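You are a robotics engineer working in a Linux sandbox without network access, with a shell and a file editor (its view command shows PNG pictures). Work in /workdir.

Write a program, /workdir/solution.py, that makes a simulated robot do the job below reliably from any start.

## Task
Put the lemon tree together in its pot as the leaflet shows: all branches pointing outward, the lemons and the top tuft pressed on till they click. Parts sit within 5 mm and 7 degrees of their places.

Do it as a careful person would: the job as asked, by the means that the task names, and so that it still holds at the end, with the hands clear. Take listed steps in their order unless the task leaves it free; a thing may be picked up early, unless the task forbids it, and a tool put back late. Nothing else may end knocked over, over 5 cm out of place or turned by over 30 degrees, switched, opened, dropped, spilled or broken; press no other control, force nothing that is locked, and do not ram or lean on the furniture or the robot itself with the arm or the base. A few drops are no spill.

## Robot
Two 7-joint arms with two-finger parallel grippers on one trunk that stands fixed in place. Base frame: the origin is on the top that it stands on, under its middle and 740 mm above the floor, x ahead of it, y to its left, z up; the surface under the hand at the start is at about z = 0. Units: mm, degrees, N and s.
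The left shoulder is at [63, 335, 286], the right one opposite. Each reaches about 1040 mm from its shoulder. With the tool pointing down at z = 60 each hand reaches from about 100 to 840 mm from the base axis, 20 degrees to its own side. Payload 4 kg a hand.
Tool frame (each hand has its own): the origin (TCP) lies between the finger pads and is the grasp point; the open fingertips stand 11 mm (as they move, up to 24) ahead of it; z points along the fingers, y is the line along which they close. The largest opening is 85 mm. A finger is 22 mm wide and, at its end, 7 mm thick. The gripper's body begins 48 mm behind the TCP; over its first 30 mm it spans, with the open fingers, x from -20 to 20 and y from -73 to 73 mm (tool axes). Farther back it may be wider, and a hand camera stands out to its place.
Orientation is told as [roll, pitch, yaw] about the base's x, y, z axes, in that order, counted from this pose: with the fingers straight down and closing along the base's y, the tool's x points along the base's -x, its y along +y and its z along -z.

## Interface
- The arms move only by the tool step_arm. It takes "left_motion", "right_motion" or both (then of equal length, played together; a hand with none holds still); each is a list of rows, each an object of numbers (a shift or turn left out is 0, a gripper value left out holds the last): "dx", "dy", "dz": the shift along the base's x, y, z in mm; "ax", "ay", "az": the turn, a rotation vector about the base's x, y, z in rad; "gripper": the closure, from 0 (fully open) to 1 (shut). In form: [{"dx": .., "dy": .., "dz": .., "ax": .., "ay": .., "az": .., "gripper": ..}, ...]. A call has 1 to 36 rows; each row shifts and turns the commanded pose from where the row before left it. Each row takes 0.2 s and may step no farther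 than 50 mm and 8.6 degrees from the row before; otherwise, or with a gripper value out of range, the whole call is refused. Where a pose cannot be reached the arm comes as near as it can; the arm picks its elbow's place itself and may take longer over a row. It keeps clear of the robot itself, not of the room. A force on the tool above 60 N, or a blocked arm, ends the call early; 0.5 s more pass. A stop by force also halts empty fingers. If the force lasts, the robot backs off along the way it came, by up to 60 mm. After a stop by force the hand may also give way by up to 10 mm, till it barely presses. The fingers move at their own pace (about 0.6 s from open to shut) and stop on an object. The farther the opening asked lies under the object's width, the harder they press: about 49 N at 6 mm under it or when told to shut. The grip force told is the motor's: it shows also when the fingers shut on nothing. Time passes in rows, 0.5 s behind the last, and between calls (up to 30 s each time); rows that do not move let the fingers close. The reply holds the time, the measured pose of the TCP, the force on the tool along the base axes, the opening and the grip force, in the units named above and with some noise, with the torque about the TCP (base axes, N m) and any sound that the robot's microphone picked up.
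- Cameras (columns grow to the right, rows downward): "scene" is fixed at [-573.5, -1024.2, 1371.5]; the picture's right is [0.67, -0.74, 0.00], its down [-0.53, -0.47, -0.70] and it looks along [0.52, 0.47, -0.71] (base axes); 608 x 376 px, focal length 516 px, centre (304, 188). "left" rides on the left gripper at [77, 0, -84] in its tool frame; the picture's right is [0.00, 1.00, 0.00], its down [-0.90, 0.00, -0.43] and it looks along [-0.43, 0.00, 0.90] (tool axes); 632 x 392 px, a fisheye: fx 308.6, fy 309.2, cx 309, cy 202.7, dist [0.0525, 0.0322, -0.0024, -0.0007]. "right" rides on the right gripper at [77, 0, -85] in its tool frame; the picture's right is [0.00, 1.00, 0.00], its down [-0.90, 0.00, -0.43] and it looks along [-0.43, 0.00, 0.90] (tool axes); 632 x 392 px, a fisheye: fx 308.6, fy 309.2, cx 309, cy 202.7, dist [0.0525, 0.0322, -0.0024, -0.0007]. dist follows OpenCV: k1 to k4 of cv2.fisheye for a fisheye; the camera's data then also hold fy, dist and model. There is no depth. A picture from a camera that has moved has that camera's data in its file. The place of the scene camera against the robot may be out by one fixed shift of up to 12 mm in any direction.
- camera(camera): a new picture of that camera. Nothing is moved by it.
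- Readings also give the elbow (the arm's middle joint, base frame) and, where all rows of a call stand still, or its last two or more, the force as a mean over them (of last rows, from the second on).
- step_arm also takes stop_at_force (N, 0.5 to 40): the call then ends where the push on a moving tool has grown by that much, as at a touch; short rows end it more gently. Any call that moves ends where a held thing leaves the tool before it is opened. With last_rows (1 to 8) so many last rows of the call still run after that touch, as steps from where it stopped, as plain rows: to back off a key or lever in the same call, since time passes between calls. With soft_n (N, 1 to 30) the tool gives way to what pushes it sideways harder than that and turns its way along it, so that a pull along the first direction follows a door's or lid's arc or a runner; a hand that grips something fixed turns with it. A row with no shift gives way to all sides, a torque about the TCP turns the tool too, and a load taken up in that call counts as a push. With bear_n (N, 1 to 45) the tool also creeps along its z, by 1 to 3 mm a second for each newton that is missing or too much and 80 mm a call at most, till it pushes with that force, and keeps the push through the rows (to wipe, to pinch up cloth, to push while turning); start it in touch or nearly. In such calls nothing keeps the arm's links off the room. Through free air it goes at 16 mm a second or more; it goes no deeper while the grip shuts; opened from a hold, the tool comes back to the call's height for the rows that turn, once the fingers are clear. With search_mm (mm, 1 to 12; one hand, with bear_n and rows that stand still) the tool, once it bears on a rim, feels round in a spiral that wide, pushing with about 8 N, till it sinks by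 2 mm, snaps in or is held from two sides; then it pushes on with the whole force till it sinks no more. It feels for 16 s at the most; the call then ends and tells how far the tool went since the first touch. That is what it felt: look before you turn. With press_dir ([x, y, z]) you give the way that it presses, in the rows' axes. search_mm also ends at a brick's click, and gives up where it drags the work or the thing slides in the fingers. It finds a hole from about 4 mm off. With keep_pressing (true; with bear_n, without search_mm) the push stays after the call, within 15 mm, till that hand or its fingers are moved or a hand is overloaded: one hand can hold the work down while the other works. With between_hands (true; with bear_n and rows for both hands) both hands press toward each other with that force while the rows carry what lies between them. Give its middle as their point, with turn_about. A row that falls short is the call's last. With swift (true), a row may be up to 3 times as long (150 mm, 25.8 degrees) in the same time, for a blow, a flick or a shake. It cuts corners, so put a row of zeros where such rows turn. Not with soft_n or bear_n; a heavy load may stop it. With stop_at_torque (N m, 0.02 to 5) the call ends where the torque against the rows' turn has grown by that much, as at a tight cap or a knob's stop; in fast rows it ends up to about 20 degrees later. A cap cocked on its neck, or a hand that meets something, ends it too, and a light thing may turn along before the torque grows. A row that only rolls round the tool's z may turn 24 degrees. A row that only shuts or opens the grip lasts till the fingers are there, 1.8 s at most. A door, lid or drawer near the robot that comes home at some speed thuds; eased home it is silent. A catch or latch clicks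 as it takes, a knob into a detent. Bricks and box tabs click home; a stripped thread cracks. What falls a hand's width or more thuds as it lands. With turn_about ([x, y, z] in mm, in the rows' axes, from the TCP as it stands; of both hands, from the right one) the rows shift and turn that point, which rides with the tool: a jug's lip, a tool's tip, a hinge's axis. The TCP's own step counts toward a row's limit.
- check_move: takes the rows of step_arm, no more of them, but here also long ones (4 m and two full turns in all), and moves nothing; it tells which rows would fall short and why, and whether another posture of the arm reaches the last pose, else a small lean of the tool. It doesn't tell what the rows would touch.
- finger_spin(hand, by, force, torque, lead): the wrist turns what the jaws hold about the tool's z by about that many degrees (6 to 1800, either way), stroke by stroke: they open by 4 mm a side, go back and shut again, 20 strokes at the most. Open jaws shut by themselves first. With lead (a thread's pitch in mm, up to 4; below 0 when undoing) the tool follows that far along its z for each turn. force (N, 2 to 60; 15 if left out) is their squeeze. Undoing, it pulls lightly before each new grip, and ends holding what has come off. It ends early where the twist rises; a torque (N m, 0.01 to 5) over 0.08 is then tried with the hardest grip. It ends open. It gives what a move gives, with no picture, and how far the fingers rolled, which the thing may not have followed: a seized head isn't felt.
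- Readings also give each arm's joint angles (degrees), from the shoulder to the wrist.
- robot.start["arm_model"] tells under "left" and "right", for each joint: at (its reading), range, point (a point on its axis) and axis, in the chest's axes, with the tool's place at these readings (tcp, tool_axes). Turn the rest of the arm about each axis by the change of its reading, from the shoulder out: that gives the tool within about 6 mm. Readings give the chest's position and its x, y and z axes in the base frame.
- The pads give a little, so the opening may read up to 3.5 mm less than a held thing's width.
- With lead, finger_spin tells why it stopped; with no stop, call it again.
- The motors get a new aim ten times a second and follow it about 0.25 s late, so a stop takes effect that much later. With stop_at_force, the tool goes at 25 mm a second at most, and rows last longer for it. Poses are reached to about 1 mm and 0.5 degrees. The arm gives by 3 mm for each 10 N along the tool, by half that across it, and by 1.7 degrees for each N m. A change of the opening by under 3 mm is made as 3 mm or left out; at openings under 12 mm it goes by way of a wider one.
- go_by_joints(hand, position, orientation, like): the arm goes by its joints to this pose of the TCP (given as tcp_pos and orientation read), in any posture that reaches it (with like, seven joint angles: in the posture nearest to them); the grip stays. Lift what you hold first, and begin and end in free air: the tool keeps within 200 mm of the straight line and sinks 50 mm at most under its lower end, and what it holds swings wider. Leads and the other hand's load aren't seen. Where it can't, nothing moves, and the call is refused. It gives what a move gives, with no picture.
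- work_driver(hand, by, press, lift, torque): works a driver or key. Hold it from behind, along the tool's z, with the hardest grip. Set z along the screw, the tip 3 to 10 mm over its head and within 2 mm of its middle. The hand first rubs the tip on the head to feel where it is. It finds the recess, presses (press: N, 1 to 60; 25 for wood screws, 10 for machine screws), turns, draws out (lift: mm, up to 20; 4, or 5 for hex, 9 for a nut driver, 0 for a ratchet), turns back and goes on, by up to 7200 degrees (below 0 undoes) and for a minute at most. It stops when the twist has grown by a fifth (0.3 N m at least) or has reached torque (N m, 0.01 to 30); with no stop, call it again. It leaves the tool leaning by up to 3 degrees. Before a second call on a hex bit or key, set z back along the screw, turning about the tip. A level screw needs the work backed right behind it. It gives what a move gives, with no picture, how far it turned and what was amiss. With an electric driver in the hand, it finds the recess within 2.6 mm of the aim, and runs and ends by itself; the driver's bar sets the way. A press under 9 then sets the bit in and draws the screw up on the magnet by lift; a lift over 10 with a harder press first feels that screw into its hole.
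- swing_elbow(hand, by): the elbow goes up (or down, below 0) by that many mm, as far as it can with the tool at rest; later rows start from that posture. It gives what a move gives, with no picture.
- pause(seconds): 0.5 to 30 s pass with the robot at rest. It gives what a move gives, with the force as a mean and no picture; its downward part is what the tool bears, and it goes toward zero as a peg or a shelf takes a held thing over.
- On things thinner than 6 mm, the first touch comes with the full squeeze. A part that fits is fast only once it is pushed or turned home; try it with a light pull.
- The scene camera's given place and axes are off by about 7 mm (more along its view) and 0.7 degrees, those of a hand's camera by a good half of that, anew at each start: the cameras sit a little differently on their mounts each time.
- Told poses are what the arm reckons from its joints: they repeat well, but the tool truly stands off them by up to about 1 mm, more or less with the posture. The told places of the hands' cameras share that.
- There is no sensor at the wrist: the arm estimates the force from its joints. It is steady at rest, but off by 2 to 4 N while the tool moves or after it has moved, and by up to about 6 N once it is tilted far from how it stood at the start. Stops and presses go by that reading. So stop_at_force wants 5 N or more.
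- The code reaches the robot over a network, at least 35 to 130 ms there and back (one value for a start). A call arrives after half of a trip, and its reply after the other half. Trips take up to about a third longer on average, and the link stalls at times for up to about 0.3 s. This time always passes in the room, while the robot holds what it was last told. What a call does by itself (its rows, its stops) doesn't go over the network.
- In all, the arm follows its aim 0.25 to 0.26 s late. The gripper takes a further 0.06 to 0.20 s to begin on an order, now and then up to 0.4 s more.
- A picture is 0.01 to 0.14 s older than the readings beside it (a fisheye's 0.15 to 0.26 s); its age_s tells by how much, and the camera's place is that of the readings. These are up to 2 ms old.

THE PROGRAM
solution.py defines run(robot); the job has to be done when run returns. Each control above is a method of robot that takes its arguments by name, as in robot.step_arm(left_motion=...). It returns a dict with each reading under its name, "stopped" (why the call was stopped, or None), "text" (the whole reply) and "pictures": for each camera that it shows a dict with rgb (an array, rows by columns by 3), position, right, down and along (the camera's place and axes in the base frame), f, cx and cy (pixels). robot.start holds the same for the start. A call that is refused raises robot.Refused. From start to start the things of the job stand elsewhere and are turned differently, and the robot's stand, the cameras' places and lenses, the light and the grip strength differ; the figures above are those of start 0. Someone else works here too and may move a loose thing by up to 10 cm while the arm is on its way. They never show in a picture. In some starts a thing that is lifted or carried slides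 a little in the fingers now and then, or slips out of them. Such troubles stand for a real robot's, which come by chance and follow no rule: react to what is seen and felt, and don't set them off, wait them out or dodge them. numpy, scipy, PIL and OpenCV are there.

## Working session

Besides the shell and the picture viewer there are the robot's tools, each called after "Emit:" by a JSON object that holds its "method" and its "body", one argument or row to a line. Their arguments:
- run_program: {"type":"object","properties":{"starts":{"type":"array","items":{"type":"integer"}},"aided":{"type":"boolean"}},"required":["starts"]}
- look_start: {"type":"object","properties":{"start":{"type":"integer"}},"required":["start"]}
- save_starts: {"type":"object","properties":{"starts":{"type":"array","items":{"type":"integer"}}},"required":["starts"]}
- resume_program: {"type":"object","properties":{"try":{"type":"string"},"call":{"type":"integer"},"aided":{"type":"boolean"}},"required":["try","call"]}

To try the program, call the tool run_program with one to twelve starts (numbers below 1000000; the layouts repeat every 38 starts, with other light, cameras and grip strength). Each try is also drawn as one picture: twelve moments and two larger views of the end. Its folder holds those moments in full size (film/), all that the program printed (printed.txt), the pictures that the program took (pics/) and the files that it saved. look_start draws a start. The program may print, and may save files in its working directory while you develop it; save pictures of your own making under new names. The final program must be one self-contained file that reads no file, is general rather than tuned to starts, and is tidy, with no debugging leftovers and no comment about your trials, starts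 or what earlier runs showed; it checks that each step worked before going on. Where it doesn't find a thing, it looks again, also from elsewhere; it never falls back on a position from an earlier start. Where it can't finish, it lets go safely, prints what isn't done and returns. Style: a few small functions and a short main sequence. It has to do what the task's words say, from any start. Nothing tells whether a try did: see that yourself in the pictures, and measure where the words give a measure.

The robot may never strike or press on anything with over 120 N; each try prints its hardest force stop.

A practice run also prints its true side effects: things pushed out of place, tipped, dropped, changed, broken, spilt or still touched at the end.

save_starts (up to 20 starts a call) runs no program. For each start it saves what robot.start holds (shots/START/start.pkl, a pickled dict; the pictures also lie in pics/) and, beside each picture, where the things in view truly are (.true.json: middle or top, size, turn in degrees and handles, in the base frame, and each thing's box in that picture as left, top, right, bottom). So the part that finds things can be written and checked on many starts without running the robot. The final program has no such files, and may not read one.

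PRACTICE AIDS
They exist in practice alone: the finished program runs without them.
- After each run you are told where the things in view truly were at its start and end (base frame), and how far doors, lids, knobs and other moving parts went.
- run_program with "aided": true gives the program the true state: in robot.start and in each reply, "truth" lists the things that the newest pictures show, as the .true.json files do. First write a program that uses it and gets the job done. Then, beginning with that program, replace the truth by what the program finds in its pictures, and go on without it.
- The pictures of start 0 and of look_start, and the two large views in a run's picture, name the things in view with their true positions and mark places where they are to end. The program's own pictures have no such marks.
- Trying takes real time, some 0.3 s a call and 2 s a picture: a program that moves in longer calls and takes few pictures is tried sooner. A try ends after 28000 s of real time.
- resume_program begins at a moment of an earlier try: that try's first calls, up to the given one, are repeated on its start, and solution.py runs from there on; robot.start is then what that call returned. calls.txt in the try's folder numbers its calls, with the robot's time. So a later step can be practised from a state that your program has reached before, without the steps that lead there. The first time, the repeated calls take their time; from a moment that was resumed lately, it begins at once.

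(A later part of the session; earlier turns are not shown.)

```bash
cd /workdir; cat src/s70_act.py src/s75_mount.py src/s80_search.py
```

```text
from s65_plan import *


# ---------------------------------------------------------------- picking up, passing on, putting down

SURE = 0.66


def marks(thing):
    return apply(thing.frame, scattered(thing.shape.points, 8))


def both_views(cell):
    return [take(cell, hand) for hand in HANDS]


def measure(cell, part, shots):
    """Fits a loose part to these pictures, of which the last has to show it there."""
    fit(shots, {part: loose_play(part)}, cell.things)
    if agreement(shots[-1:], part, cell.things)[0] < SURE:
        part.lost = True
        raise Setback(f"the {part.kind} is not where it was")


def inspect(cell, part):
    """Measures a loose part from two sides; a trunk's turn shows only at its sockets."""
    trunk = "trunk" in part.kind
    shots = [look(cell, HANDS, marks(part), 175, near_to(part.frame[:3, 2] + Z, 20))] if trunk else []
    shots = look_around(cell, marks(part), 175, 2 - len(shots), shots)
    measure(cell, part, shots)
    if trunk:
        best_fit(shots, part, cell.things, part.frame @ turn(Z, np.arange(-45, 45, 15)), play(1, 6), 3)
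    return shots


def find_in_hand(cell, part, shots, slid=True):
    """Fits a held part, which may have rolled flat between the pads or slid along them; tells how well it agrees."""
    changes = [np.eye(4)]
    if part.kind in UPRIGHT:
        axes = np.r_[part.frame[:3, :3].T, -part.frame[:3, :3].T]
        changes.append(pose(spin(np.cross(axes[np.argmax(axes[:, 1])], Y))))
    if slid:
        changes += [*turn(Y, np.array([-20, -10, 10, 20])), *shift(6 * np.array([X, -X, Z, -Z]))]
    best_fit(shots, part, cell.things, shift(10 * Z) @ changes @ shift(-10 * Z) @ part.frame, play(1.5, 4), 6, 0.04)
    return agreement(shots, part, cell.things)[0]


def withdraw(cell, hand, width, rise=15):
    """Opens the hand a little and draws it back from what it had between its fingers."""
    cell.grip(hand, width + OPENING)
    tool = cell.tool(hand)
    cell.glide(hand, tool @ shift(-30 * Z), 5, stop_at_force=10)
    cell.glide(hand, shift(rise * Z) @ tool @ shift(-55 * Z), 10)


def close_on(cell, pick):
    """Brings the open hand from where it waits on to the part and shuts it."""
    part, hand = pick.part, pick.hand
    gripping = part.placed(cell.tools()) @ pick.grasp
    cell.glide(hand, gripping @ shift(-30 * Z))
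    cell.glide(hand, gripping, 5, stop_at_force=10)
    there = apart(cell.tool(hand), gripping)[0] < 3
    if there:
        cell.grip(hand, 0)
    if not (there and -4.5 < cell.width(hand) - pick.width < 2.5):
        withdraw(cell, hand, pick.width, 0 if part.hand else 15)
        raise Setback(f"the fingers did not get round the {part.kind}")
    part.frame, part.hand = inv(cell.tool(hand)) @ part.placed(cell.tools()), hand


def pick_up(cell, pick, shots):
    part, hand = pick.part, pick.hand
    planned = part.frame @ pick.grasp
    cell.tried.append((hand, planned))
    cell.grip(hand, pick.width + OPENING)
    cell.travel(hand, pick.postures)
    measure(cell, part, shots + [take(cell, hand)])
    if sum(apart(planned, part.frame @ pick.grasp)) > 8:
        raise Setback(f"the {part.kind} has shifted")
    part.lay, part.tries = part.frame, 0
    close_on(cell, pick)
    gripping = cell.tool(hand)
    if cell.glide(hand, shift(55 * Z) @ gripping, 5, stop_at_force=25):
        cell.glide(hand, gripping, 5, stop_at_force=8)
        cell.let_go(hand)
        withdraw(cell, hand, pick.width)
        raise Setback(f"the {part.kind} did not come up")
    part.pinned = False
    find_in_hand(cell, part, [take(cell, hand)], slid=False)


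def pass_on(cell, hand, takes):
    """Gives the held part to the other hand."""
    postures, pick = meeting(cell, hand, takes)
    part, width, planned = pick.part, cell.width(hand), pick.part.frame
    cell.travel(hand, postures)
    cell.grip(pick.hand, pick.width + OPENING)
    cell.follow(pick.hand, pick.postures[0])
    if find_in_hand(cell, part, both_views(cell)) < 0.5:
        raise Setback(f"the {part.kind} does not show between the fingers")
    room = ball_gap(carry(part.frame @ pick.grasp, hand_balls(pick.width + OPENING)), hand_balls(width))
    if room < 1.5 or sum(apart(planned, part.frame)) > 20:
        raise Setback(f"the {part.kind} has slid in the fingers")
    close_on(cell, pick)
    withdraw(cell, hand, width, 0)
    find_in_hand(cell, part, both_views(cell), slid=False)


def ease_off(cell, hand, rest):
    """Takes off what the hand still pushes down with."""
    cell.glide(hand, shift(np.clip((cell.force(hand) - rest)[2] / 2.2, 0, 6) * Z) @ cell.tool(hand))


def put_down(cell, hand):
    """Lays the held part on a free spot of the table."""
    part, width = cell.held(hand), cell.width(hand)
    place = Placing(cell, part, spots(cell, part), 0.3).plan(hand, inv(part.frame), width)
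    if not place:
        raise Setback(f"no place to put the {part.kind} down")
    lying = goal_pose(place.goal) @ inv(part.frame)
    cell.tried.append((hand, lying))
    cell.travel(hand, place.postures)
    rest = cell.force(hand)
    cell.glide(hand, shift(-6 * Z) @ lying, 4, stop_at_force=8)
    ease_off(cell, hand, rest)
    cell.let_go(hand)
    withdraw(cell, hand, width)
from s70_act import *


# ---------------------------------------------------------------- putting a part in its seat

# One step of a press, in the owner's frame; a branch gives way outward and down as it is pressed.
PRESS_STEPS = {"lemon": LEMON_SEAT @ shift((0.7, 0, -3)) @ turn(Y, 0.7) @ inv(LEMON_SEAT), "tuft": shift(-2.5 * Z)}


def off_seat(cell, part, goal):
    """Where the part is, seen from its seat."""
    return inv(goal_pose(goal)) @ part.placed(cell.tools())


def relate(cell, shots, part, owner, reach=4):
    """Fits a part and its owner to the same pictures; tells how well the part agrees with them."""
    shake = [play(0.1, 0.03) if shot.hand == part.hand else play(1, 0.15) for shot in shots]
    fit(shots, {part: play(1.5, 3), owner: play(1.5, (0.3, 0.3, 2) if owner.kind == "pot" else 2)}, cell.things, reach, shake)
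    return agreement(shots, part, cell.things)[0]


def follow_tree(cell, shots):
    """Fits the tree as a whole, for it leans a little this way or that as it grows."""
    if cell.seated(*KIT):
        fit(shots, {tuple(cell.seated(*KIT)): play(2, 1.5)}, cell.things, 8)


def watch(cell, hand, points, shots):
    """These pictures and, if the other hand can get there, one of the points from a new side."""
    with contextlib.suppress(NoWay):
        return shots + [look(cell, [other(hand)], points, 165, across_from(shots, points.mean(0), 30))]
    return shots


def aim(cell, hand, goal):
    """Brings the held part from where it waits to right over its seat, by what both hands see."""
    part = cell.held(hand)
    rim = goal_pose(goal) @ shift((SEATS[part.kind][2] if part.kind in UPRIGHT else 0) * Z)
    points = apply(rim, np.r_[ring(9, 3) + 4 * Z, ring(9, 3) + 16 * Z])
    shots = watch(cell, hand, np.r_[points, part.placed(cell.tools())[None, :3, 3]], [take(cell, hand)])
    follow_tree(cell, shots)
    find_in_hand(cell, part, shots)
    relate(cell, shots, part, goal.owner, 6)
    share, length = agreement(shots, goal.owner, cell.things)
    if share < 0.4 and length > 60:
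        cell.all("pot")[0].lost = True
        raise Setback("the pot is not where it was")
    if cell.glide(hand, place_path(part.kind, goal, inv(part.frame))[1], 5, stop_at_force=8):
        raise Setback(f"the {part.kind} met something on its way")
    shots = watch(cell, hand, points, both_views(cell))
    for _ in range(3):
        if relate(cell, shots, part, goal.owner) < 0.5 and find_in_hand(cell, part, shots) < 0.5:
            raise Setback(f"the {part.kind} does not show between the fingers")
        hover = place_path(part.kind, goal, inv(part.frame))[1]
        if sum(apart(hover @ part.frame, part.placed(cell.tools()))) < 2.5:
            break
        cell.glide(hand, hover, 4)
        shots += both_views(cell)


def lower(cell, hand, goal):
    """Lowers the held part till it bears, feeling for the way in if it stays short, and sees that it is in."""
    part, seat = cell.held(hand), goal_pose(goal)
    depth = SEATS[part.kind][2]
    for height, pace in ((depth + 3, 4), (depth + 3, 4), (-3, 3)):
        cell.glide(hand, seat @ shift(height * Z) @ inv(part.frame), pace, stop_at_force=8)
    if off_seat(cell, part, goal)[2, 3] > 2.5:
        cell.rows(hand, [{}] * 3, bear_n=14, search_mm=3, press_dir=(-seat[:3, 2]).tolist())
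    sure = relate(cell, both_views(cell), part, goal.owner, 6)
    *aside, short = off_seat(cell, part, goal)[:3, 3]
    if not part.clicked and (sure < 0.3 or np.hypot(*aside) > 3.5 or short > depth / 2):
        raise Setback(f"the {part.kind} did not go in")


def press(cell, hand, goal, rest):
    """Pushes the held part on step by step till it clicks, and goes back by the same steps."""
    part, count = cell.held(hand), 0
    step = goal.owner.frame @ PRESS_STEPS[part.kind] @ inv(goal.owner.frame)
    while not part.clicked and (cell.force(hand) - rest)[2] < 46 and off_seat(cell, part, goal)[2, 3] > -20 and count < 20:
        cell.glide(hand, step @ cell.tool(hand), 2)
        count += 1
    cell.glide(hand, np.linalg.matrix_power(inv(step), count) @ cell.tool(hand), 5)


def press_home(cell, hand, goal, rest):
    """Presses a lemon or the tuft on; if it does not click, it is let settle and gripped anew."""
    part, width = cell.held(hand), cell.width(hand)
    for _ in range(3):
        press(cell, hand, goal, rest)
        if part.clicked:
            break
        cell.grip(hand, width + 8)
        cell.grip(hand, 0)


def sits(cell, part, shots):
    """Whether these pictures show a part in its seat."""
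    follow_tree(cell, shots)
    sure = relate(cell, shots, part, part.seat.owner, 6)
    off = off_seat(cell, part, part.seat)
    return sure > 0.5 and np.linalg.norm(off[:3, 3]) < 4 and off[2, 2] > np.cos(np.radians(7))


def confirm(cell, part, shots):
    """Sees that a part sits in its seat, with more pictures if these leave a doubt; if not, it is lost."""
    if sits(cell, part, shots):
        return
    part.frame = goal_pose(part.seat)
    if not (part.clicked or sits(cell, part, look_around(cell, marks(part), 190, 2))):
        part.seat, part.lost = None, True
        raise Setback(f"the {part.kind} is not in its seat")


def mount(cell, hand, place):
    """Carries the held part to its seat, puts it in and lets go."""
    part, width, goal = cell.held(hand), cell.width(hand), place.goal
    cell.tried.append((hand, goal_pose(goal) @ inv(part.frame)))
    cell.travel(hand, place.postures)
    waiting, cell.ahead[hand] = cell.tool(hand), list(place.postures[1:])
    try:
        aim(cell, hand, goal)
        rest = cell.force(hand)
        lower(cell, hand, goal)
        if part.kind in PRESS_STEPS:
            press_home(cell, hand, goal, rest)
        ease_off(cell, hand, rest)
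    except Setback:
        rise = np.clip(waiting[2, 3] - 12 - cell.tool(hand)[2, 3], 0, 45)
        cell.glide(hand, shift(rise * goal_pose(goal)[:3, 2]) @ cell.tool(hand), 4)
        cell.glide(hand, waiting, 8)
        raise
    finally:
        cell.ahead[hand] = []
    cell.let_go(hand)
    part.frame, part.seat = goal_pose(goal), goal
    withdraw(cell, hand, width)
    confirm(cell, part, both_views(cell))
from s75_mount import *


# ---------------------------------------------------------------- finding what is lost

def gone(cell, shots, thing):
    """Whether a thing is lost, or these pictures should show it and do not."""
    share, length = agreement(shots, thing, cell.things)
    return thing.lost or (share < 0.35 and length > 200)


def find_tree(cell, shots):
    """Finds the pot anew and moves the tree along with it."""
    pot = cell.all("pot")[0]
    tree = [pot, *cell.seated(*KIT)]
    others = [thing for thing in cell.things if thing not in tree]
    found = find_pot(shots, others)
    if agreement(shots, found, others)[0] > 0.4:
        turns = quarter_turns(np.eye(4))
        move = min(found.frame @ turns, key=lambda frame: apart(frame, pot.frame)[1]) @ inv(pot.frame)
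        for thing in tree:
            thing.frame = move @ thing.frame
    pot.lost = False
    follow_tree(cell, shots)


def take_stock(cell, shots, box=None):
    """Brings what is known of the pot and the loose parts in line with these pictures."""
    if gone(cell, shots, cell.all("pot")[0]):
        find_tree(cell, shots)
    for part in [part for part in cell.loose(*KIT) if gone(cell, shots, part)]:
        cell.things.remove(part)
    if unseen_kinds(cell):
        cell.things += find_parts(shots, cell.things, unseen_kinds(cell), cell.rng, box)


def search_near(cell, thing):
    """Looks all round the place where a thing was lost."""
    low, high = table_of(cell.things)
    middle = np.clip(thing.middle(), low + 80, high - 80) * (1, 1, 0)
    if thing.kind in KIT:
        cell.things.remove(thing)
    shots = look_around(cell, middle + ring(100, 6) + 30 * Z, 290, 4, hands=cell.free_hands())
    by_tree = np.linalg.norm(middle - cell.all("pot")[0].frame[:3, 3]) < 200
    take_stock(cell, shots, (middle - (170, 170, 0), middle + (170, 170, 300 if by_tree else 135)))


def search_table(cell):
    """Looks all over the table again, from other sides than before."""
    shots = overview(cell, cell.all("leaflet")[0], 0.35)
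    if any(gone(cell, shots, rack) for rack in cell.all("rack")):
        cell.things = [thing for thing in cell.things if thing.kind != "rack"]
        cell.things += find_racks(shots, cell.things)
    take_stock(cell, shots)
```

```bash
cd /workdir; cat src/s90_main.py src/s60_look.py exp/dev.py exp/devlog.py
```

```text
from s80_search import *


# ---------------------------------------------------------------- the job

PATIENCE = 16


def shut_in(cell):
    """The loose parts that the hands could no longer get at once the branches and the lemons are on."""
    known, pot = cell.things, cell.all("pot")[0]
    near = [part for part in cell.loose(*KIT) if not part.pinned and np.linalg.norm(part.middle() - pot.middle()) < 270]
    cell.things = list(known)
    for kind in ["branch"] * 4 + ["lemon"] * 4:
        part = Thing(kind, None)
        part.seat = seats(cell, part)[0]
        part.frame = goal_pose(part.seat)
        cell.things.append(part)
    stuck = [part for part in near if not pick_for_spot(cell, [part], 2.5)]
    cell.things = known
    return stuck


def fetch(cell, kind):
    """Picks up a part of this kind or, where that has to come first, one that is to be moved aside."""
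    parts = cell.loose(kind)
    neighbours = [thing for thing in cell.loose(*KIT) if thing.kind != kind and not thing.pinned
                  and any(np.linalg.norm(thing.middle() - part.middle()) < 130 for part in parts)]
    stuck = shut_in(cell) if kind == "branch" and not cell.seated(kind) else []
    for planner, candidates in ((pick_for_spot, stuck), (pick_for_seat, parts), (pick_for_spot, parts), (pick_for_spot, neighbours)):
        for need in (2.5, 0.3) if candidates else ():
            pick = planner(cell, candidates, need)
            if pick:
                shots = inspect(cell, pick.part)
                pick = planner(cell, [pick.part], need) or planner(cell, [pick.part], 0.3)
            if pick:
                return pick_up(cell, pick, shots)
    raise Setback(f"no way to pick up a {kind}")


def carry_on(cell, hand, kind):
    """Takes the held part a step further: into its seat, into the other hand or, failing that, back on the table."""
    part = cell.held(hand)
    grasp, width = inv(part.frame), cell.width(hand)
    part.tries += 1
    if part.kind == kind and part.tries <= 6:
        placing = Placing(cell, part, seats(cell, part), 0.3)
        place = placing.plan(hand, grasp, width)
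        takes = [] if place and place.cost < PASS_COST + 3 else Passing(placing).options(hand, grasp, width)
        if takes and not (place and place.cost < takes[0].cost):
            return pass_on(cell, hand, takes)
        if place:
            return mount(cell, hand, place)
    put_down(cell, hand)


def add_part(cell, kind):
    """Works, through any setbacks, till one more part of this kind is on the tree."""
    before, setbacks = len(cell.seated(kind)), 0
    for _ in range(PATIENCE):
        lost, holding = [thing for thing in cell.things if thing.lost], list(filter(cell.held, HANDS))
        try:
            if lost:
                search_near(cell, lost[0])
            elif holding:
                carry_on(cell, holding[0], kind)
            elif setbacks >= 3 or not cell.loose(kind):
                setbacks = 0
                search_table(cell)
            else:
                fetch(cell, kind)
        except Setback as setback:
            print(f"Trying again, as {setback}.")
            setbacks += 1
        if len(cell.seated(kind)) > before:
            return
    raise Setback(f"a {kind} could not be put on")


def check_tree(cell):
    """Looks at the finished tree from three sides, and puts back a sprig that has come out."""
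    points = np.array([part.middle() for part in cell.seated(*KIT)])
    shots = look_around(cell, points, 300, 3)
    follow_tree(cell, shots)
    for part in cell.seated(*KIT):
        fit(shots, {part: play(2, 2)}, cell.things, 4)
        if gone(cell, shots, part):
            part.seat, part.lost = None, True
    if all(part.kind == "sprig" for part in cell.things if part.lost):
        for _ in range(KIT["sprig"] - len(cell.seated("sprig"))):
            add_part(cell, "sprig")


def begin(cell):
    for _ in range(3):
        try:
            return get_to_know(cell)
        except Setback as setback:
            print(f"Looking again, as {setback}.")
    raise Setback("the pot and the racks were not found")


def finish(cell):
    """Lays down what a hand still holds, takes both hands clear and tells what is not done."""
    for hand in 3 * list(HANDS):
        with contextlib.suppress(Setback):
            if cell.held(hand):
                put_down(cell, hand)
    for hand in HANDS:
        with contextlib.suppress(Setback):
            cell.park(hand)
    undone = [f"{count - len(cell.seated(kind))} {kind} not on" for kind, count in KIT.items() if len(cell.seated(kind)) < count]
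    undone += [f"a {part.kind} did not click" for part in cell.seated(*PRESS_STEPS) if not part.clicked]
    print("Not done: " + ", ".join(undone) + "." if undone else "The tree is put together.")


def run(robot):
    cell = Cell(robot)
    try:
        begin(cell)
        for kind, count in KIT.items():
            for _ in range(count):
                add_part(cell, kind)
        check_tree(cell)
    except Setback as setback:
        print(f"Stopping, as {setback}.")
    finish(cell)
from s55_find import *


# ---------------------------------------------------------------- going to look

def share_in_sight(space, eye, points):
    """The share of these points that nothing hides from the eye."""
    rays = unit(eye - points)[:, None]
    marks = points[:, None] + np.arange(9, np.linalg.norm(eye - points[0]), 3.0)[:, None] * rays
    hidden = (space.tree.query(marks, distance_upper_bound=2.2)[0] < 2.2).any(1)
    return 1 - (hidden | (ball_gap(np.concatenate([marks, 0 * marks[..., :1]], -1), space.balls) < 0)).mean()


def share_in_frame(cameras, points):
    """For each camera pose, the share of the points that lie in the picture above the fingers."""
    local = apply(inv(cameras), points)
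    across, down = np.degrees(np.arctan2(local[..., :2], local[..., 2:])).transpose(2, 0, 1)
    return ((abs(across) < 47) & (down > -30) & (down < np.where(abs(across) < 15, 25, 7))).mean(-1)


def viewpoint(cell, hand, points, distance, dislike, alone=False):
    """A posture from which the hand's camera sees the points, and its cost. dislike rates the camera's bearings."""
    arm, target, count = cell.arms[hand], np.mean(points, 0), 4000
    bearings = unit(cell.rng.normal(size=(count, 3)))
    bearings[:, 2] = abs(bearings[:, 2])
    stretch = cell.rng.uniform(0, 1, count) ** 2
    places = target + (distance * (1 + 0.7 * stretch))[:, None] * bearings
    cameras = frame_from(-bearings, cell.rng.normal(size=(count, 3)), places) @ turn(X, -6)
    cost = dislike(bearings) + 2.5 * stretch + 6 * (1 - share_in_frame(cameras, points))
    tools = cameras @ inv(CAMERA)
    space, scene = cell.space(hand, alone=alone, later=cell.ahead[other(hand)]), cell.space(hand, alone=alone)
    load, best = cell.load(hand) if cell.held(hand) else hand_balls(85), (None, np.inf)
    for batch in np.array_split(np.argsort(cost), 25)[:20]:
        if cost[batch[0]] + 1 >= best[1]:
            break
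        total = cost[batch] + posture_costs(arm, tools[batch], cell.joints(hand))[1].min(1)
        batch, total = batch[total < best[1]], total[total < best[1]]
        clear = space.gap(carry(tools[batch], load), 20) > 18
        for bound, i in sorted(zip(total[clear], batch[clear])):
            if bound >= best[1]:
                break
            hidden = 8 * (1 - share_in_sight(scene, places[i], points))
            found = bound + hidden < best[1] and clear_posture(arm, space, tools[i, None], cell.joints(hand))
            if found and cost[i] + hidden + found[1] < best[1]:
                best = found[0][0], cost[i] + hidden + found[1]
    return best


def look(cell, hands, points, distance, dislike):
    """Takes a picture of the points with whichever of these hands gets the better view."""
    for far in distance * np.array([1, 1.25, 1.6]):
        choices = [(*viewpoint(cell, hand, points, far, dislike, not cell.held(other(hand))), hand) for hand in hands]
        q, _, hand = min(choices, key=lambda choice: choice[1])
        if q is not None:
            with contextlib.suppress(NoWay):
                cell.travel(hand, [q])
                if not cell.held(hand) and cell.width(hand) < 80:
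                    cell.grip(hand, 85)
                return take(cell, hand)
    raise NoWay("no place to look from")


def take(cell, hand):
    shot = cell.snap(hand)
    paint(shot, cell.whites[hand])
    return shot


def near_to(bearing, degrees):
    """A dislike that grows as bearings leave this one."""
    return lambda bearings: (np.degrees(np.arccos(np.clip(bearings @ unit(bearing), -1, 1))) / degrees) ** 2


def across_from(shots, target, rise=50):
    """A dislike of bearings near those of earlier pictures, and of those far from this many degrees of rise."""
    earlier = unit([shot.camera[:3, 3] - target for shot in shots]).reshape(-1, 3)
    return lambda bearings: (4 * ((bearings @ earlier.T) ** 4).max(1, initial=0)
                             + ((np.degrees(np.arcsin(bearings[:, 2])) - rise) / 18) ** 2)


def look_around(cell, points, distance, count, shots=(), hands=HANDS):
    """So many more pictures of the points, each from another side."""
    shots = list(shots)
    for _ in range(count):
        shots.append(look(cell, hands, points, distance, across_from(shots, points.mean(0))))
    return shots


def overview(cell, leaflet, stray=0.0):
    """Pictures of the whole table from above, their bearings straying by so much."""
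    shots = []
    for row, aside in enumerate((200, -40, -280, -520, -750)):
        y = leaflet.frame[1, 3] + aside
        for x, lean in ((560, -0.3), (350, 0), (130, 0.3))[::-1 if row % 2 else 1]:
            bearing = (lean, -y / 2500, 1) + stray * cell.rng.normal(size=3) * (1, 1, 0)
            with contextlib.suppress(NoWay):
                shots.append(look(cell, [HANDS[int(y < 0)]], np.array([[x + 150 * lean, y * 0.93, 150.0]]), 250, near_to(bearing, 10)))
    return shots


def survey(cell):
    """The first pictures of the table; the leaflet is found first, as it tells where the table stands."""
    cell.whites = cell.whites or {hand: table_white([cell.snap(hand)]) for hand in HANDS}
    shots = [look(cell, ["left"], np.array([[650, y - 170, 170.0], [650, y + 170, 170]]), 340, near_to((-1, -lean, 1), 10))
             for y, lean in ((230, 0), (430, 0.3))]
    leaflet = find_leaflet(shots)
    cell.corner[1] = leaflet.frame[1, 3] + 620
    shots += overview(cell, leaflet)
    cell.whites = {hand: table_white([shot for shot in shots if shot.hand == hand]) for hand in HANDS}
    for shot in shots:
        paint(shot, cell.whites[shot.hand])
    return shots, leaflet


def calibrate(cell, shots):
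    """Finds how the cameras really sit on the hands, from the things that stand at known heights."""
    fixed = [thing for thing in cell.things if thing.kind in ("pot", "rack") or thing.pinned]
    for reach in (6, 3):
        fit(shots, dict.fromkeys(fixed, play((4, 4, 0), (0, 0, 4))), cell.things, reach, mount=play((3, 3, 5), 0.3))


def unseen_kinds(cell):
    return [kind for kind, count in KIT.items() for _ in range(count - len(cell.all(kind)))]


def get_to_know(cell):
    """Finds the fixtures and the parts, and calibrates the cameras. Till then the arms keep over all that may lie about."""
    cell.things = [Thing("unseen", np.eye(4))]
    shots, leaflet = survey(cell)
    things = [leaflet] + find_racks(shots, [leaflet], play((4, 4, 7), 0.4))
    pot = find_pot(shots, things)
    things += [pot] + find_parts(shots, things + [pot], ["lemon"] * 4, cell.rng)
    cell.things += things
    for hand in HANDS:
        shots += look_around(cell, apply(pot.frame @ POT_SOCKET, [[0, 0, 70.0]]), 150, 3, hands=[hand])
    cell.things = things
    calibrate(cell, shots)
    if min(agreement(some, pot, things)[0] for some in (shots[-6:-3], shots[-3:])) < 0.5:
        raise Setback("the pot is not where it was")
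    for _ in range(2):
        if unseen_kinds(cell):
            cell.things += find_parts(shots, cell.things, unseen_kinds(cell), cell.rng)
# ---- development hooks around the real run()
print = note
def _truth_near(cell, part):
    name = {'branch': 'long branch', 'sprig': 'blossom sprig', 'lemon': 'imitation lemon', 'tuft': 'leaf tuft'}.get(part.kind, part.kind)
    P = part.shape.points; T = part.placed(cell.tools()); c = apply(T, (P.min(0) + P.max(0)) / 2)
    L = [t for t in cell.robot.truth or [] if t['name'] == name]
    if not L: return ''
    t = min(L, key=lambda t: np.linalg.norm(t['centre'] - c))
    return f"truth d={(t['centre'] - c).round(1)} tilt {t['tilt']}/{np.degrees(np.arccos(np.clip(T[2, 2], -1, 1))):.0f}"
def _hook(name, before=None, after=None):
    f = globals()[name]
    def g(*a, **k):
        if before: before(*a, **k)
        r = f(*a, **k)
        if after: after(r, *a, **k)
        return r
    globals()[name] = g
def _save(cell, kind):
    T = cell.things; ix = {id(t): i for i, t in enumerate(T)}
    rows = [dict(t.__dict__, shape=None, seat=t.seat and (ix[id(t.seat.owner)], t.seat.frame)) for t in T]
    with open('states.pkl', 'ab') as f:
        pickle.dump(dict(n=cell.robot.n, t=cell.reading['t'], kind=kind, rows=rows, mounts=dict(cell.mounts), whites=cell.whites, corner=cell.corner, tried=cell.tried), f)
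def _off(cell, hand, goal):
    part = cell.held(hand); o = off_seat(cell, part, goal)
    return f"off {o[:3, 3].round(1)} tilt {np.degrees(np.arccos(min(1, o[2, 2]))):.1f} F {cell.force(hand)} w {cell.width(hand)} {_truth_near(cell, part)}"
_tilt = lambda T: round(np.degrees(np.arccos(np.clip(-T[2, 2], -1, 1))))
_hook('fetch', lambda cell, kind: (_save(cell, kind), note('== fetch', kind)))
_hook('carry_on', lambda cell, hand, kind: _save(cell, kind))
_hook('shut_in', None, lambda r, cell: r and note('shut in', [(p.kind, p.middle().round()) for p in r]))
_hook('inspect', None, lambda r, cell, part: note(' inspected', part.kind, part.middle().round(), _truth_near(cell, part)))
_hook('close_on', None, lambda r, cell, p: note(' held', p.hand, f'cost {p.cost:.1f} w {p.width}->{cell.width(p.hand)} tool tilt {_tilt(cell.tool(p.hand))} skew {np.degrees(np.arccos(min(1, abs(p.grasp[1, 1])))):.0f} grip', cell.reading[p.hand + '_grasp_force']))
_hook('pass_on', lambda cell, hand, takes: note('-- pass', hand, round(float(takes[0].cost), 1)))
_hook('put_down', lambda cell, hand: note('-- put down', hand))
_hook('mount', lambda cell, hand, p: note('-- mount', hand, f'cost {p.cost:.1f} tool tilt {_tilt(goal_pose(p.goal) @ inv(cell.held(hand).frame))}'))
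_hook('aim', None, lambda r, cell, hand, goal: note(' aimed', _off(cell, hand, goal)))
_hook('lower', None, lambda r, cell, hand, goal: note(' lowered', _off(cell, hand, goal)))
_hook('press', lambda *a: DEV.update(peak=0, low=0), lambda r, cell, hand, goal, rest: note(' pressed', cell.held(hand).clicked, f"peak {DEV['peak'] - rest[2]:.0f}", _off(cell, hand, goal)))
_hook('sits', None, lambda r, cell, part, shots: note(' sits', r, off_seat(cell, part, part.seat)[:3, 3].round(1), f"{np.degrees(np.arccos(min(1, off_seat(cell, part, part.seat)[2, 2]))):.1f}d", _truth_near(cell, part)))
_hook('search_near', lambda cell, t: note('-- search near', t.kind, t.middle().round()), lambda r, cell, t: note(' unseen', unseen_kinds(cell)))
_hook('search_table', lambda cell: note('-- search table'), lambda r, cell: note(' unseen', unseen_kinds(cell)))
_hook('get_to_know', None, lambda r, cell: note('known; unseen', unseen_kinds(cell)))
_hook('watch', None, lambda r, cell, hand, points, shots: len(r) == len(shots) and note('  NO OBSERVER'))
_hook('check_tree', lambda cell: (_save(cell, None), note('== check')))
_find_in_hand = find_in_hand
def find_in_hand(cell, part, shots, slid=True):
    before = part.frame; r = _find_in_hand(cell, part, shots, slid); DEV['fits'] = DEV.get('fits', -1) + 1
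    with open('fits.pkl', 'ab') as f:
        pickle.dump(dict(caller='hand', shots=[s.n for s in shots], shakes=[s.shake for s in shots], before=[(part.kind, before, part.hand, False)], after=_state([part]), others=_state([t for t in cell.things if t is not part]), mounts=dict(cell.mounts)), f)
    note(f"  fit{DEV['fits']} in hand {np.linalg.norm(part.middle() - apply(before, part.shape.points.mean(0))):.1f}mm {apart(before, part.frame)[1]:.1f}d ag={r:.2f}", '/'.join(f'{agreement([s], part, cell.things)[0]:.2f}' for s in shots[-3:]))
    return r
_rows = Cell.rows
def _rows2(cell, hand, rows, **o):
    r = _rows(cell, hand, rows, **o); DEV['peak'] = max(DEV.get('peak', 0), cell.force(hand)[2])
    if 'search_mm' in o: note('  SEARCH', [l for l in cell.reading['text'].split('\n') if not l.startswith(('left', 'right', 'chest', 't:'))])
    if 'thud' in str(cell.reading.get('heard')): note('  HEARD', cell.reading['heard'])
    return r
Cell.rows = _rows2
_run = run
def run(robot):
    robot = Logged(robot)
    try:
        if robot.start['t'] > 5: _resume(robot)
        else: _run(robot)
    except Exception:
        note(traceback.format_exc()); builtins.print('crashed')
    builtins.print(open('notes.txt').readlines()[-1][:200])
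def _resume(robot):
    """goes on from the state that the earlier try saved at this moment"""
    import glob
    for p in sorted(glob.glob('/workdir/runs/*/states.pkl'), reverse=True):
        with open(p, 'rb') as f:
            while True:
                try: s = pickle.load(f)
                except EOFError: s = None; break
                if abs(s['t'] - robot.start['t']) < 1e-3 and s['n']: break
        if s: break
    with open(p.replace('states', 'log'), 'rb') as f: first = pickle.load(f)[2]
    now = robot.start; robot.start = first; cell = Cell(robot); cell.reading = now
    pickle.dump(('first', {}, first), open('first.pkl', 'wb'))
    cell.things = [Thing(r['kind'], r['frame']) for r in s['rows']]
    for t, r in zip(cell.things, s['rows']):
        t.__dict__.update(r, shape=t.shape, seat=r['seat'] and Goal(cell.things[r['seat'][0]], r['seat'][1], 0))
    cell.mounts, cell.whites, cell.corner, cell.tried = s['mounts'], s['whites'], s['corner'], s['tried']
    todo = [kind for kind, count in KIT.items() for _ in range(count - len(cell.seated(kind)))]
    try:
        for kind in todo[:DEV.get('parts', 99)]: add_part(cell, kind)
        if len(todo) <= DEV.get('parts', 99): check_tree(cell)
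    except Setback as e: note('Stopping', e)
    finish(cell)
# ---- development wrapper: logs every call and shot
import pickle, time, traceback, os, builtins, resource
np.set_printoptions(precision=2, suppress=True, linewidth=170)
def _pack(r):
    r = dict(r)
    if r.get('pictures'):
        r['pictures'] = {k: dict(p, rgb=cv2.imencode('.png', np.asarray(p['rgb']))[1]) for k, p in r['pictures'].items()}
    return r
DEV = {}
class Logged:
    def __init__(s, robot):
        s._r, s.start, s.Refused, s.n, s.t = robot, robot.start, robot.Refused, 0, 0
        s.f = open('log.pkl', 'wb'); pickle.dump(('start', {}, _pack(robot.start)), s.f); s.truth = robot.start.get('truth'); s.w0 = time.time(); s.wait = 0
        DEV['robot'] = s
    def __getattr__(s, name):
        def call(**kw):
            s.n += 1; w = time.time()
            try: r = getattr(s._r, name)(**kw)
            except s.Refused as e:
                pickle.dump((name, kw, str(e)), s.f); s.f.flush(); note('REFUSED', name, e); raise
            s.wait += time.time() - w; s.t = r.get('t', s.t)
            pickle.dump((name, kw, _pack(r)), s.f); s.f.flush()
            if r.get('truth'): s.truth = r['truth']
            if r.get('stopped') and 'as much as was asked' not in r['stopped']: note('  stopped', name, r['stopped'])
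            return r
        return call
def _state(things): return [(t.kind, t.frame, t.hand, bool(t.seat)) for t in things]
_snap = Cell.snap
def _logged_snap(cell, hand):
    DEV['cell'] = cell
    shot = _snap(cell, hand); shot.n = cell.robot.n
    with open('shots.pkl', 'ab') as f:
        pickle.dump(dict(n=shot.n, hand=hand, tools=shot.tools, widths={h: cell.width(h) for h in HANDS}, mounts=dict(cell.mounts), truth=cell.robot.truth, whites=dict(cell.whites),
                         things=_state(cell.things), joints={h: cell.joints(h) for h in HANDS}), f)
    return shot
Cell.snap = _logged_snap
def note(*a):
    r = DEV['robot']
    with open('notes.txt', 'a') as f: builtins.print(f"[{r.n} t={r.t:.0f} r={time.time()-r.w0:.0f} c={time.process_time():.0f}]", *a, file=f)
_fit = fit
def fit(shots, free, things, *a, **k):
    import sys
    caller = sys._getframe(1).f_code.co_name
    members = [t for g in free for t in (g if isinstance(g, tuple) else (g,))]
    before = _state(members); _fit(shots, free, things, *a, **k)
    if caller not in ('find_parts', 'best_fit'):
        DEV['fits'] = DEV.get('fits', -1) + 1
        with open('fits.pkl', 'ab') as f:
            pickle.dump(dict(caller=caller, shots=[s.n for s in shots], shakes=[s.shake for s in shots], before=before, after=_state(members), others=_state([t for t in things if t not in members]), mounts=dict(shots[0].mounts)), f)
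        note(f"  fit{DEV['fits']} {caller}", *[f"{t.kind} {apart(b[1], t.frame)[0]:.1f}mm {apart(b[1], t.frame)[1]:.1f}d ag=" + '/'.join(f'{agreement([s], t, things)[0]:.2f}' for s in shots[-3:]) for b, t in list(zip(before, members))[:1 if caller == 'follow_tree' else 2]])
```

```bash
cd /workdir; for k in 0 9; do echo "=== $k"; grep -vE '^\S+ \S+ \S+ \S+ +fit' runs/011_start$k/notes.txt | cut -c1-190 | awk '/fetch sprig/{f=1} f' | tail -70; done
```

```text
=== 0
[917 t=1514 r=1798 c=313]  held right cost 9.5 w 9.5->8.0 tool tilt 39 skew 15 grip 48.8
[920 t=1518 r=1802 c=313] -- mount right cost 3.7 tool tilt 21
[921 t=1518 r=1803 c=313] REFUSED go_by_joints it found no way there; nothing moved
[923 t=1526 r=1811 c=313] REFUSED go_by_joints it found no way there; nothing moved
[943 t=1565 r=1861 c=320] Trying again, as the sprig does not show between the fingers.
[943 t=1565 r=1861 c=320] -- mount right cost 3.6 tool tilt 15
[947 t=1582 r=1887 c=328] REFUSED go_by_joints it found no way there; nothing moved
[950 t=1586 r=1891 c=328] REFUSED go_by_joints it found no way there; nothing moved
[968 t=1615 r=1929 c=333] Trying again, as the sprig does not show between the fingers.
[968 t=1615 r=1929 c=333] -- mount right cost 8.0 tool tilt 19
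[970 t=1625 r=1949 c=341] REFUSED go_by_joints it found no way there; nothing moved
[995 t=1676 r=2018 c=356]  aimed off [ 0.5  0.5 31.5] tilt 0.3 F [-0.3  0.1  1.3] w 8.0 truth d=[-5.4  2.9 -1.1] tilt 3/2
[999 t=1698 r=2062 c=356]   SEARCH ['the right tool went since the first touch: [-0.7, 0.6, -0.4]']
[1005 t=1704 r=2075 c=356] Trying again, as the sprig did not go in.
[1005 t=1704 r=2075 c=356] -- mount right cost 5.8 tool tilt 16
[1027 t=1764 r=2160 c=377] Trying again, as the sprig does not show between the fingers.
[1027 t=1764 r=2160 c=377] -- mount right cost 6.5 tool tilt 17
[1030 t=1774 r=2176 c=382] REFUSED go_by_joints it found no way there; nothing moved
[1048 t=1808 r=2219 c=387] Trying again, as the sprig does not show between the fingers.
[1048 t=1808 r=2219 c=387] -- mount right cost 8.0 tool tilt 16
[1069 t=1859 r=2286 c=399] Trying again, as the sprig does not show between the fingers.
[1069 t=1859 r=2286 c=399] -- put down right
[1076 t=1874 r=2303 c=400] -- search table
[1135 t=1972 r=2384 c=406]  unseen []
[1135 t=1972 r=2384 c=406] == fetch sprig
[1143 t=1992 r=2402 c=409]  inspected sprig [296. 321.  32.] truth d=[ 1.   2.2 -0.2] tilt 20/20
[1151 t=2007 r=2414 c=411]  held right cost 2.0 w 9.5->7.7 tool tilt 31 skew 0 grip 48.6
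[1154 t=2010 r=2418 c=411] -- mount right cost 0.2 tool tilt 10
[1175 t=2039 r=2459 c=416]  aimed off [ 0.1 -0.5 30.5] tilt 0.7 F [-0.2  0.9  0.1] w 7.7 truth d=[1.8 2.1 0.2] tilt 3/3
[1182 t=2046 r=2473 c=416]  lowered off [-1.9 -2.7 -0.6] tilt 1.0 F [0.6 1.7 1.8] w 7.7 truth d=[-0.6  2.5  1.3] tilt 2/2
[1190 t=2054 r=2484 c=417]  sits True [0.1 0.4 1.1] 3.0d truth d=[ 1.1  1.6 -0.5] tilt 3/3
[1190 t=2054 r=2484 c=417] == fetch sprig
[1201 t=2076 r=2506 c=423] Trying again, as the sprig is not where it was.
[1201 t=2076 r=2506 c=423] -- search near sprig [ 182. -362.   38.]
[1222 t=2116 r=2539 c=427]  unseen []
[1222 t=2116 r=2539 c=427] == fetch sprig
[1229 t=2129 r=2553 c=431]  inspected sprig [ 116. -385.   22.] truth d=[-2.  -1.5 -2.3] tilt 169/169
[1237 t=2145 r=2566 c=435]  held right cost 12.4 w 7.8->6.1 tool tilt 61 skew 90 grip 46.9
[1240 t=2148 r=2574 c=436] -- pass right 9.8
[1250 t=2169 r=2600 c=439] Trying again, as the sprig does not show between the fingers.
[1250 t=2169 r=2601 c=441] -- pass right 10.3
[1257 t=2178 r=2613 c=442] Trying again, as the sprig does not show between the fingers.
[1257 t=2178 r=2614 c=443] -- pass right 10.5
[1266 t=2191 r=2631 c=445] Trying again, as the sprig does not show between the fingers.
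[1266 t=2191 r=2632 c=446] -- pass right 10.4
[1274 t=2202 r=2645 c=447] Trying again, as the sprig does not show between the fingers.
[1274 t=2202 r=2646 c=448] -- pass right 10.4
[1282 t=2214 r=2661 c=449] Trying again, as the sprig does not show between the fingers.
[1282 t=2214 r=2662 c=450] -- pass right 10.4
[1291 t=2226 r=2679 c=452] Trying again, as the sprig does not show between the fingers.
[1291 t=2226 r=2679 c=452] -- put down right
[1298 t=2241 r=2695 c=452] -- search table
[1351 t=2323 r=2774 c=456]  unseen []
[1351 t=2323 r=2774 c=456] == fetch sprig
[1357 t=2337 r=2792 c=461]  inspected sprig [281. 325.  22.] truth d=[-1.2 -1.8 -2.1] tilt 169/169
[1365 t=2353 r=2810 c=466]  held left cost 9.4 w 7.8->6.1 tool tilt 32 skew 90 grip 47.1
[1368 t=2357 r=2818 c=467] -- pass left 9.3
[1370 t=2361 r=2824 c=468] REFUSED go_by_joints it found no way there; nothing moved
[1372 t=2363 r=2827 c=468] REFUSED go_by_joints it found no way there; nothing moved
[1373 t=2363 r=2827 c=468] REFUSED go_by_joints it found no way there; nothing moved
[1383 t=2379 r=2852 c=469] Trying again, as the sprig does not show between the fingers.
[1383 t=2379 r=2853 c=470] -- pass left 9.3
[1391 t=2390 r=2871 c=471] Trying again, as the sprig does not show between the fingers.
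[1391 t=2390 r=2872 c=473] -- pass left 9.3
[1400 t=2402 r=2890 c=474] Trying again, as the sprig does not show between the fingers.
[1400 t=2402 r=2891 c=475] -- pass left 9.3
[1408 t=2412 r=2908 c=476] Trying again, as the sprig does not show between the fingers.
[1408 t=2412 r=2908 c=476] Stopping, as a sprig could not be put on.
[1408 t=2412 r=2908 c=476] -- put down left
[1418 t=2437 r=2935 c=477] Not done: 1 sprig not on.
=== 9
[740 t=1158 r=1370 c=209] == fetch sprig
[752 t=1185 r=1395 c=217]  inspected sprig [ 616. -126.   32.] truth d=[ 1.3 -2.   0.1] tilt 20/20
[759 t=1197 r=1404 c=218]  held left cost 0.8 w 9.5->7.7 tool tilt 29 skew 0 grip 36.8
[762 t=1201 r=1409 c=218] -- mount left cost 0.9 tool tilt 9
[783 t=1230 r=1448 c=224]  aimed off [-0.5 -0.1 31.8] tilt 0.3 F [ 0.8 -1.2  0.3] w 7.7 truth d=[-1.9 -1.6  0.1] tilt 1/1
[790 t=1237 r=1462 c=224]  lowered off [-0.8  2.   0.7] tilt 2.6 F [-0.3  0.   0.3] w 7.7 truth d=[-1.3 -2.   1. ] tilt 1/2
[798 t=1245 r=1472 c=225]  sits True [0.5 1.5 0.1] 1.6d truth d=[-1.5 -0.9  0.3] tilt 4/4
[798 t=1245 r=1472 c=225] == fetch sprig
[805 t=1262 r=1489 c=230]  inspected sprig [ 373. -189.   59.] truth d=[-0.5  1.3 -1.1] tilt 2/2
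[814 t=1290 r=1510 c=232]  held left cost 0.8 w 9.5->7.7 tool tilt 10 skew 0 grip 36.6
[817 t=1294 r=1515 c=233] -- mount left cost 0.2 tool tilt 13
[840 t=1342 r=1581 c=244]  aimed off [ 0.5 -0.  30.1] tilt 0.2 F [-1.3  0.5  0. ] w 7.7 truth d=[ 0.3 -1.9 -1.3] tilt 3/3
[847 t=1350 r=1595 c=244]  lowered off [-0.6  0.   0.9] tilt 1.9 F [-1.1  1.7  0.7] w 7.7 truth d=[ 0.1 -2.5 -1.2] tilt 3/5
[855 t=1358 r=1606 c=245]  sits True [-0.6 -0.6  0.5] 1.9d truth d=[ 0.3 -1.5 -0.9] tilt 4/4
[855 t=1358 r=1606 c=245] == fetch sprig
[864 t=1376 r=1623 c=250]  inspected sprig [193.  24.  33.] truth d=[-2.1 -0.2 -0.4] tilt 20/20
[872 t=1394 r=1636 c=251]  held right cost 1.0 w 9.5->7.7 tool tilt 29 skew 0 grip 37.4
[875 t=1398 r=1641 c=251] -- mount right cost 1.0 tool tilt 9
[899 t=1434 r=1689 c=258]  aimed off [-0.3  0.1 31.6] tilt 0.1 F [-0.9 -0.8  2.8] w 7.7 truth d=[ 2.6  0.6 -1.7] tilt 2/4
[903 t=1455 r=1728 c=258]   SEARCH ['the right tool went since the first touch: [2.4, 0.2, -0.3]']
[909 t=1461 r=1738 c=258] Trying again, as the sprig did not go in.
[909 t=1461 r=1738 c=258] -- mount right cost 3.6 tool tilt 6
[922 t=1488 r=1783 c=274]   NO OBSERVER
[927 t=1503 r=1799 c=274]  aimed off [-0.   0.2 30.8] tilt 0.6 F [-0.5  0.3  1.9] w 7.7 truth d=[ 2.5 -0.2 -0.1] tilt 6/4
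[934 t=1510 r=1811 c=274]  lowered off [ 0.4 -3.2  1.2] tilt 3.2 F [-0.6 -1.7  8.5] w 7.7 truth d=[ 2.7 -0.3 -0.2] tilt 5/5
[942 t=1518 r=1821 c=275]  sits True [0.2 0.9 0.7] 2.0d truth d=[2.1 0.1 0.1] tilt 3/3
[942 t=1518 r=1821 c=275] == fetch sprig
[953 t=1548 r=1845 c=283]  inspected sprig [ 141. -179.   21.] truth d=[-0.1 -2.7 -2.8] tilt 91/90
[961 t=1566 r=1860 c=286]  held left cost 14.4 w 7.8->6.7 tool tilt 2 skew 75 grip 36.6
[964 t=1570 r=1867 c=288] -- pass left 7.3
[971 t=1584 r=1885 c=289] Trying again, as the sprig does not show between the fingers.
[971 t=1584 r=1887 c=292] -- pass left 7.3
[980 t=1600 r=1903 c=293] Trying again, as the sprig does not show between the fingers.
[980 t=1600 r=1905 c=295] -- pass left 7.3
[988 t=1616 r=1922 c=297] Trying again, as the sprig does not show between the fingers.
[988 t=1616 r=1926 c=299] -- pass left 7.3
[997 t=1632 r=1944 c=301] Trying again, as the sprig does not show between the fingers.
[997 t=1632 r=1946 c=303] -- pass left 7.3
[1005 t=1647 r=1962 c=304] Trying again, as the sprig does not show between the fingers.
[1005 t=1647 r=1965 c=306] -- pass left 7.3
[1013 t=1660 r=1978 c=307] Trying again, as the sprig does not show between the fingers.
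[1013 t=1660 r=1978 c=307] -- put down left
[1013 t=1660 r=1979 c=307] Trying again, as no place to put the sprig down.
[1013 t=1660 r=1979 c=307] -- put down left
[1013 t=1660 r=1979 c=307] Trying again, as no place to put the sprig down.
[1013 t=1660 r=1979 c=307] -- put down left
[1013 t=1660 r=1979 c=307] Trying again, as no place to put the sprig down.
[1013 t=1660 r=1979 c=307] -- put down left
[1013 t=1660 r=1979 c=307] Trying again, as no place to put the sprig down.
[1013 t=1660 r=1979 c=307] -- put down left
[1013 t=1660 r=1979 c=307] Trying again, as no place to put the sprig down.
[1013 t=1660 r=1979 c=307] -- put down left
[1013 t=1660 r=1979 c=307] Trying again, as no place to put the sprig down.
[1013 t=1660 r=1979 c=307] -- put down left
[1013 t=1660 r=1979 c=307] Trying again, as no place to put the sprig down.
[1013 t=1660 r=1979 c=307] -- put down left
[1013 t=1660 r=1979 c=307] Trying again, as no place to put the sprig down.
[1013 t=1660 r=1979 c=307] -- put down left
[1013 t=1660 r=1979 c=307] Trying again, as no place to put the sprig down.
[1013 t=1660 r=1979 c=307] Stopping, as a sprig could not be put on.
[1013 t=1660 r=1979 c=307] -- put down left
[1013 t=1660 r=1979 c=308] -- put down left
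[1013 t=1660 r=1979 c=308] -- put down left
[1017 t=1672 r=1992 c=308] Not done: 1 sprig not on.
```

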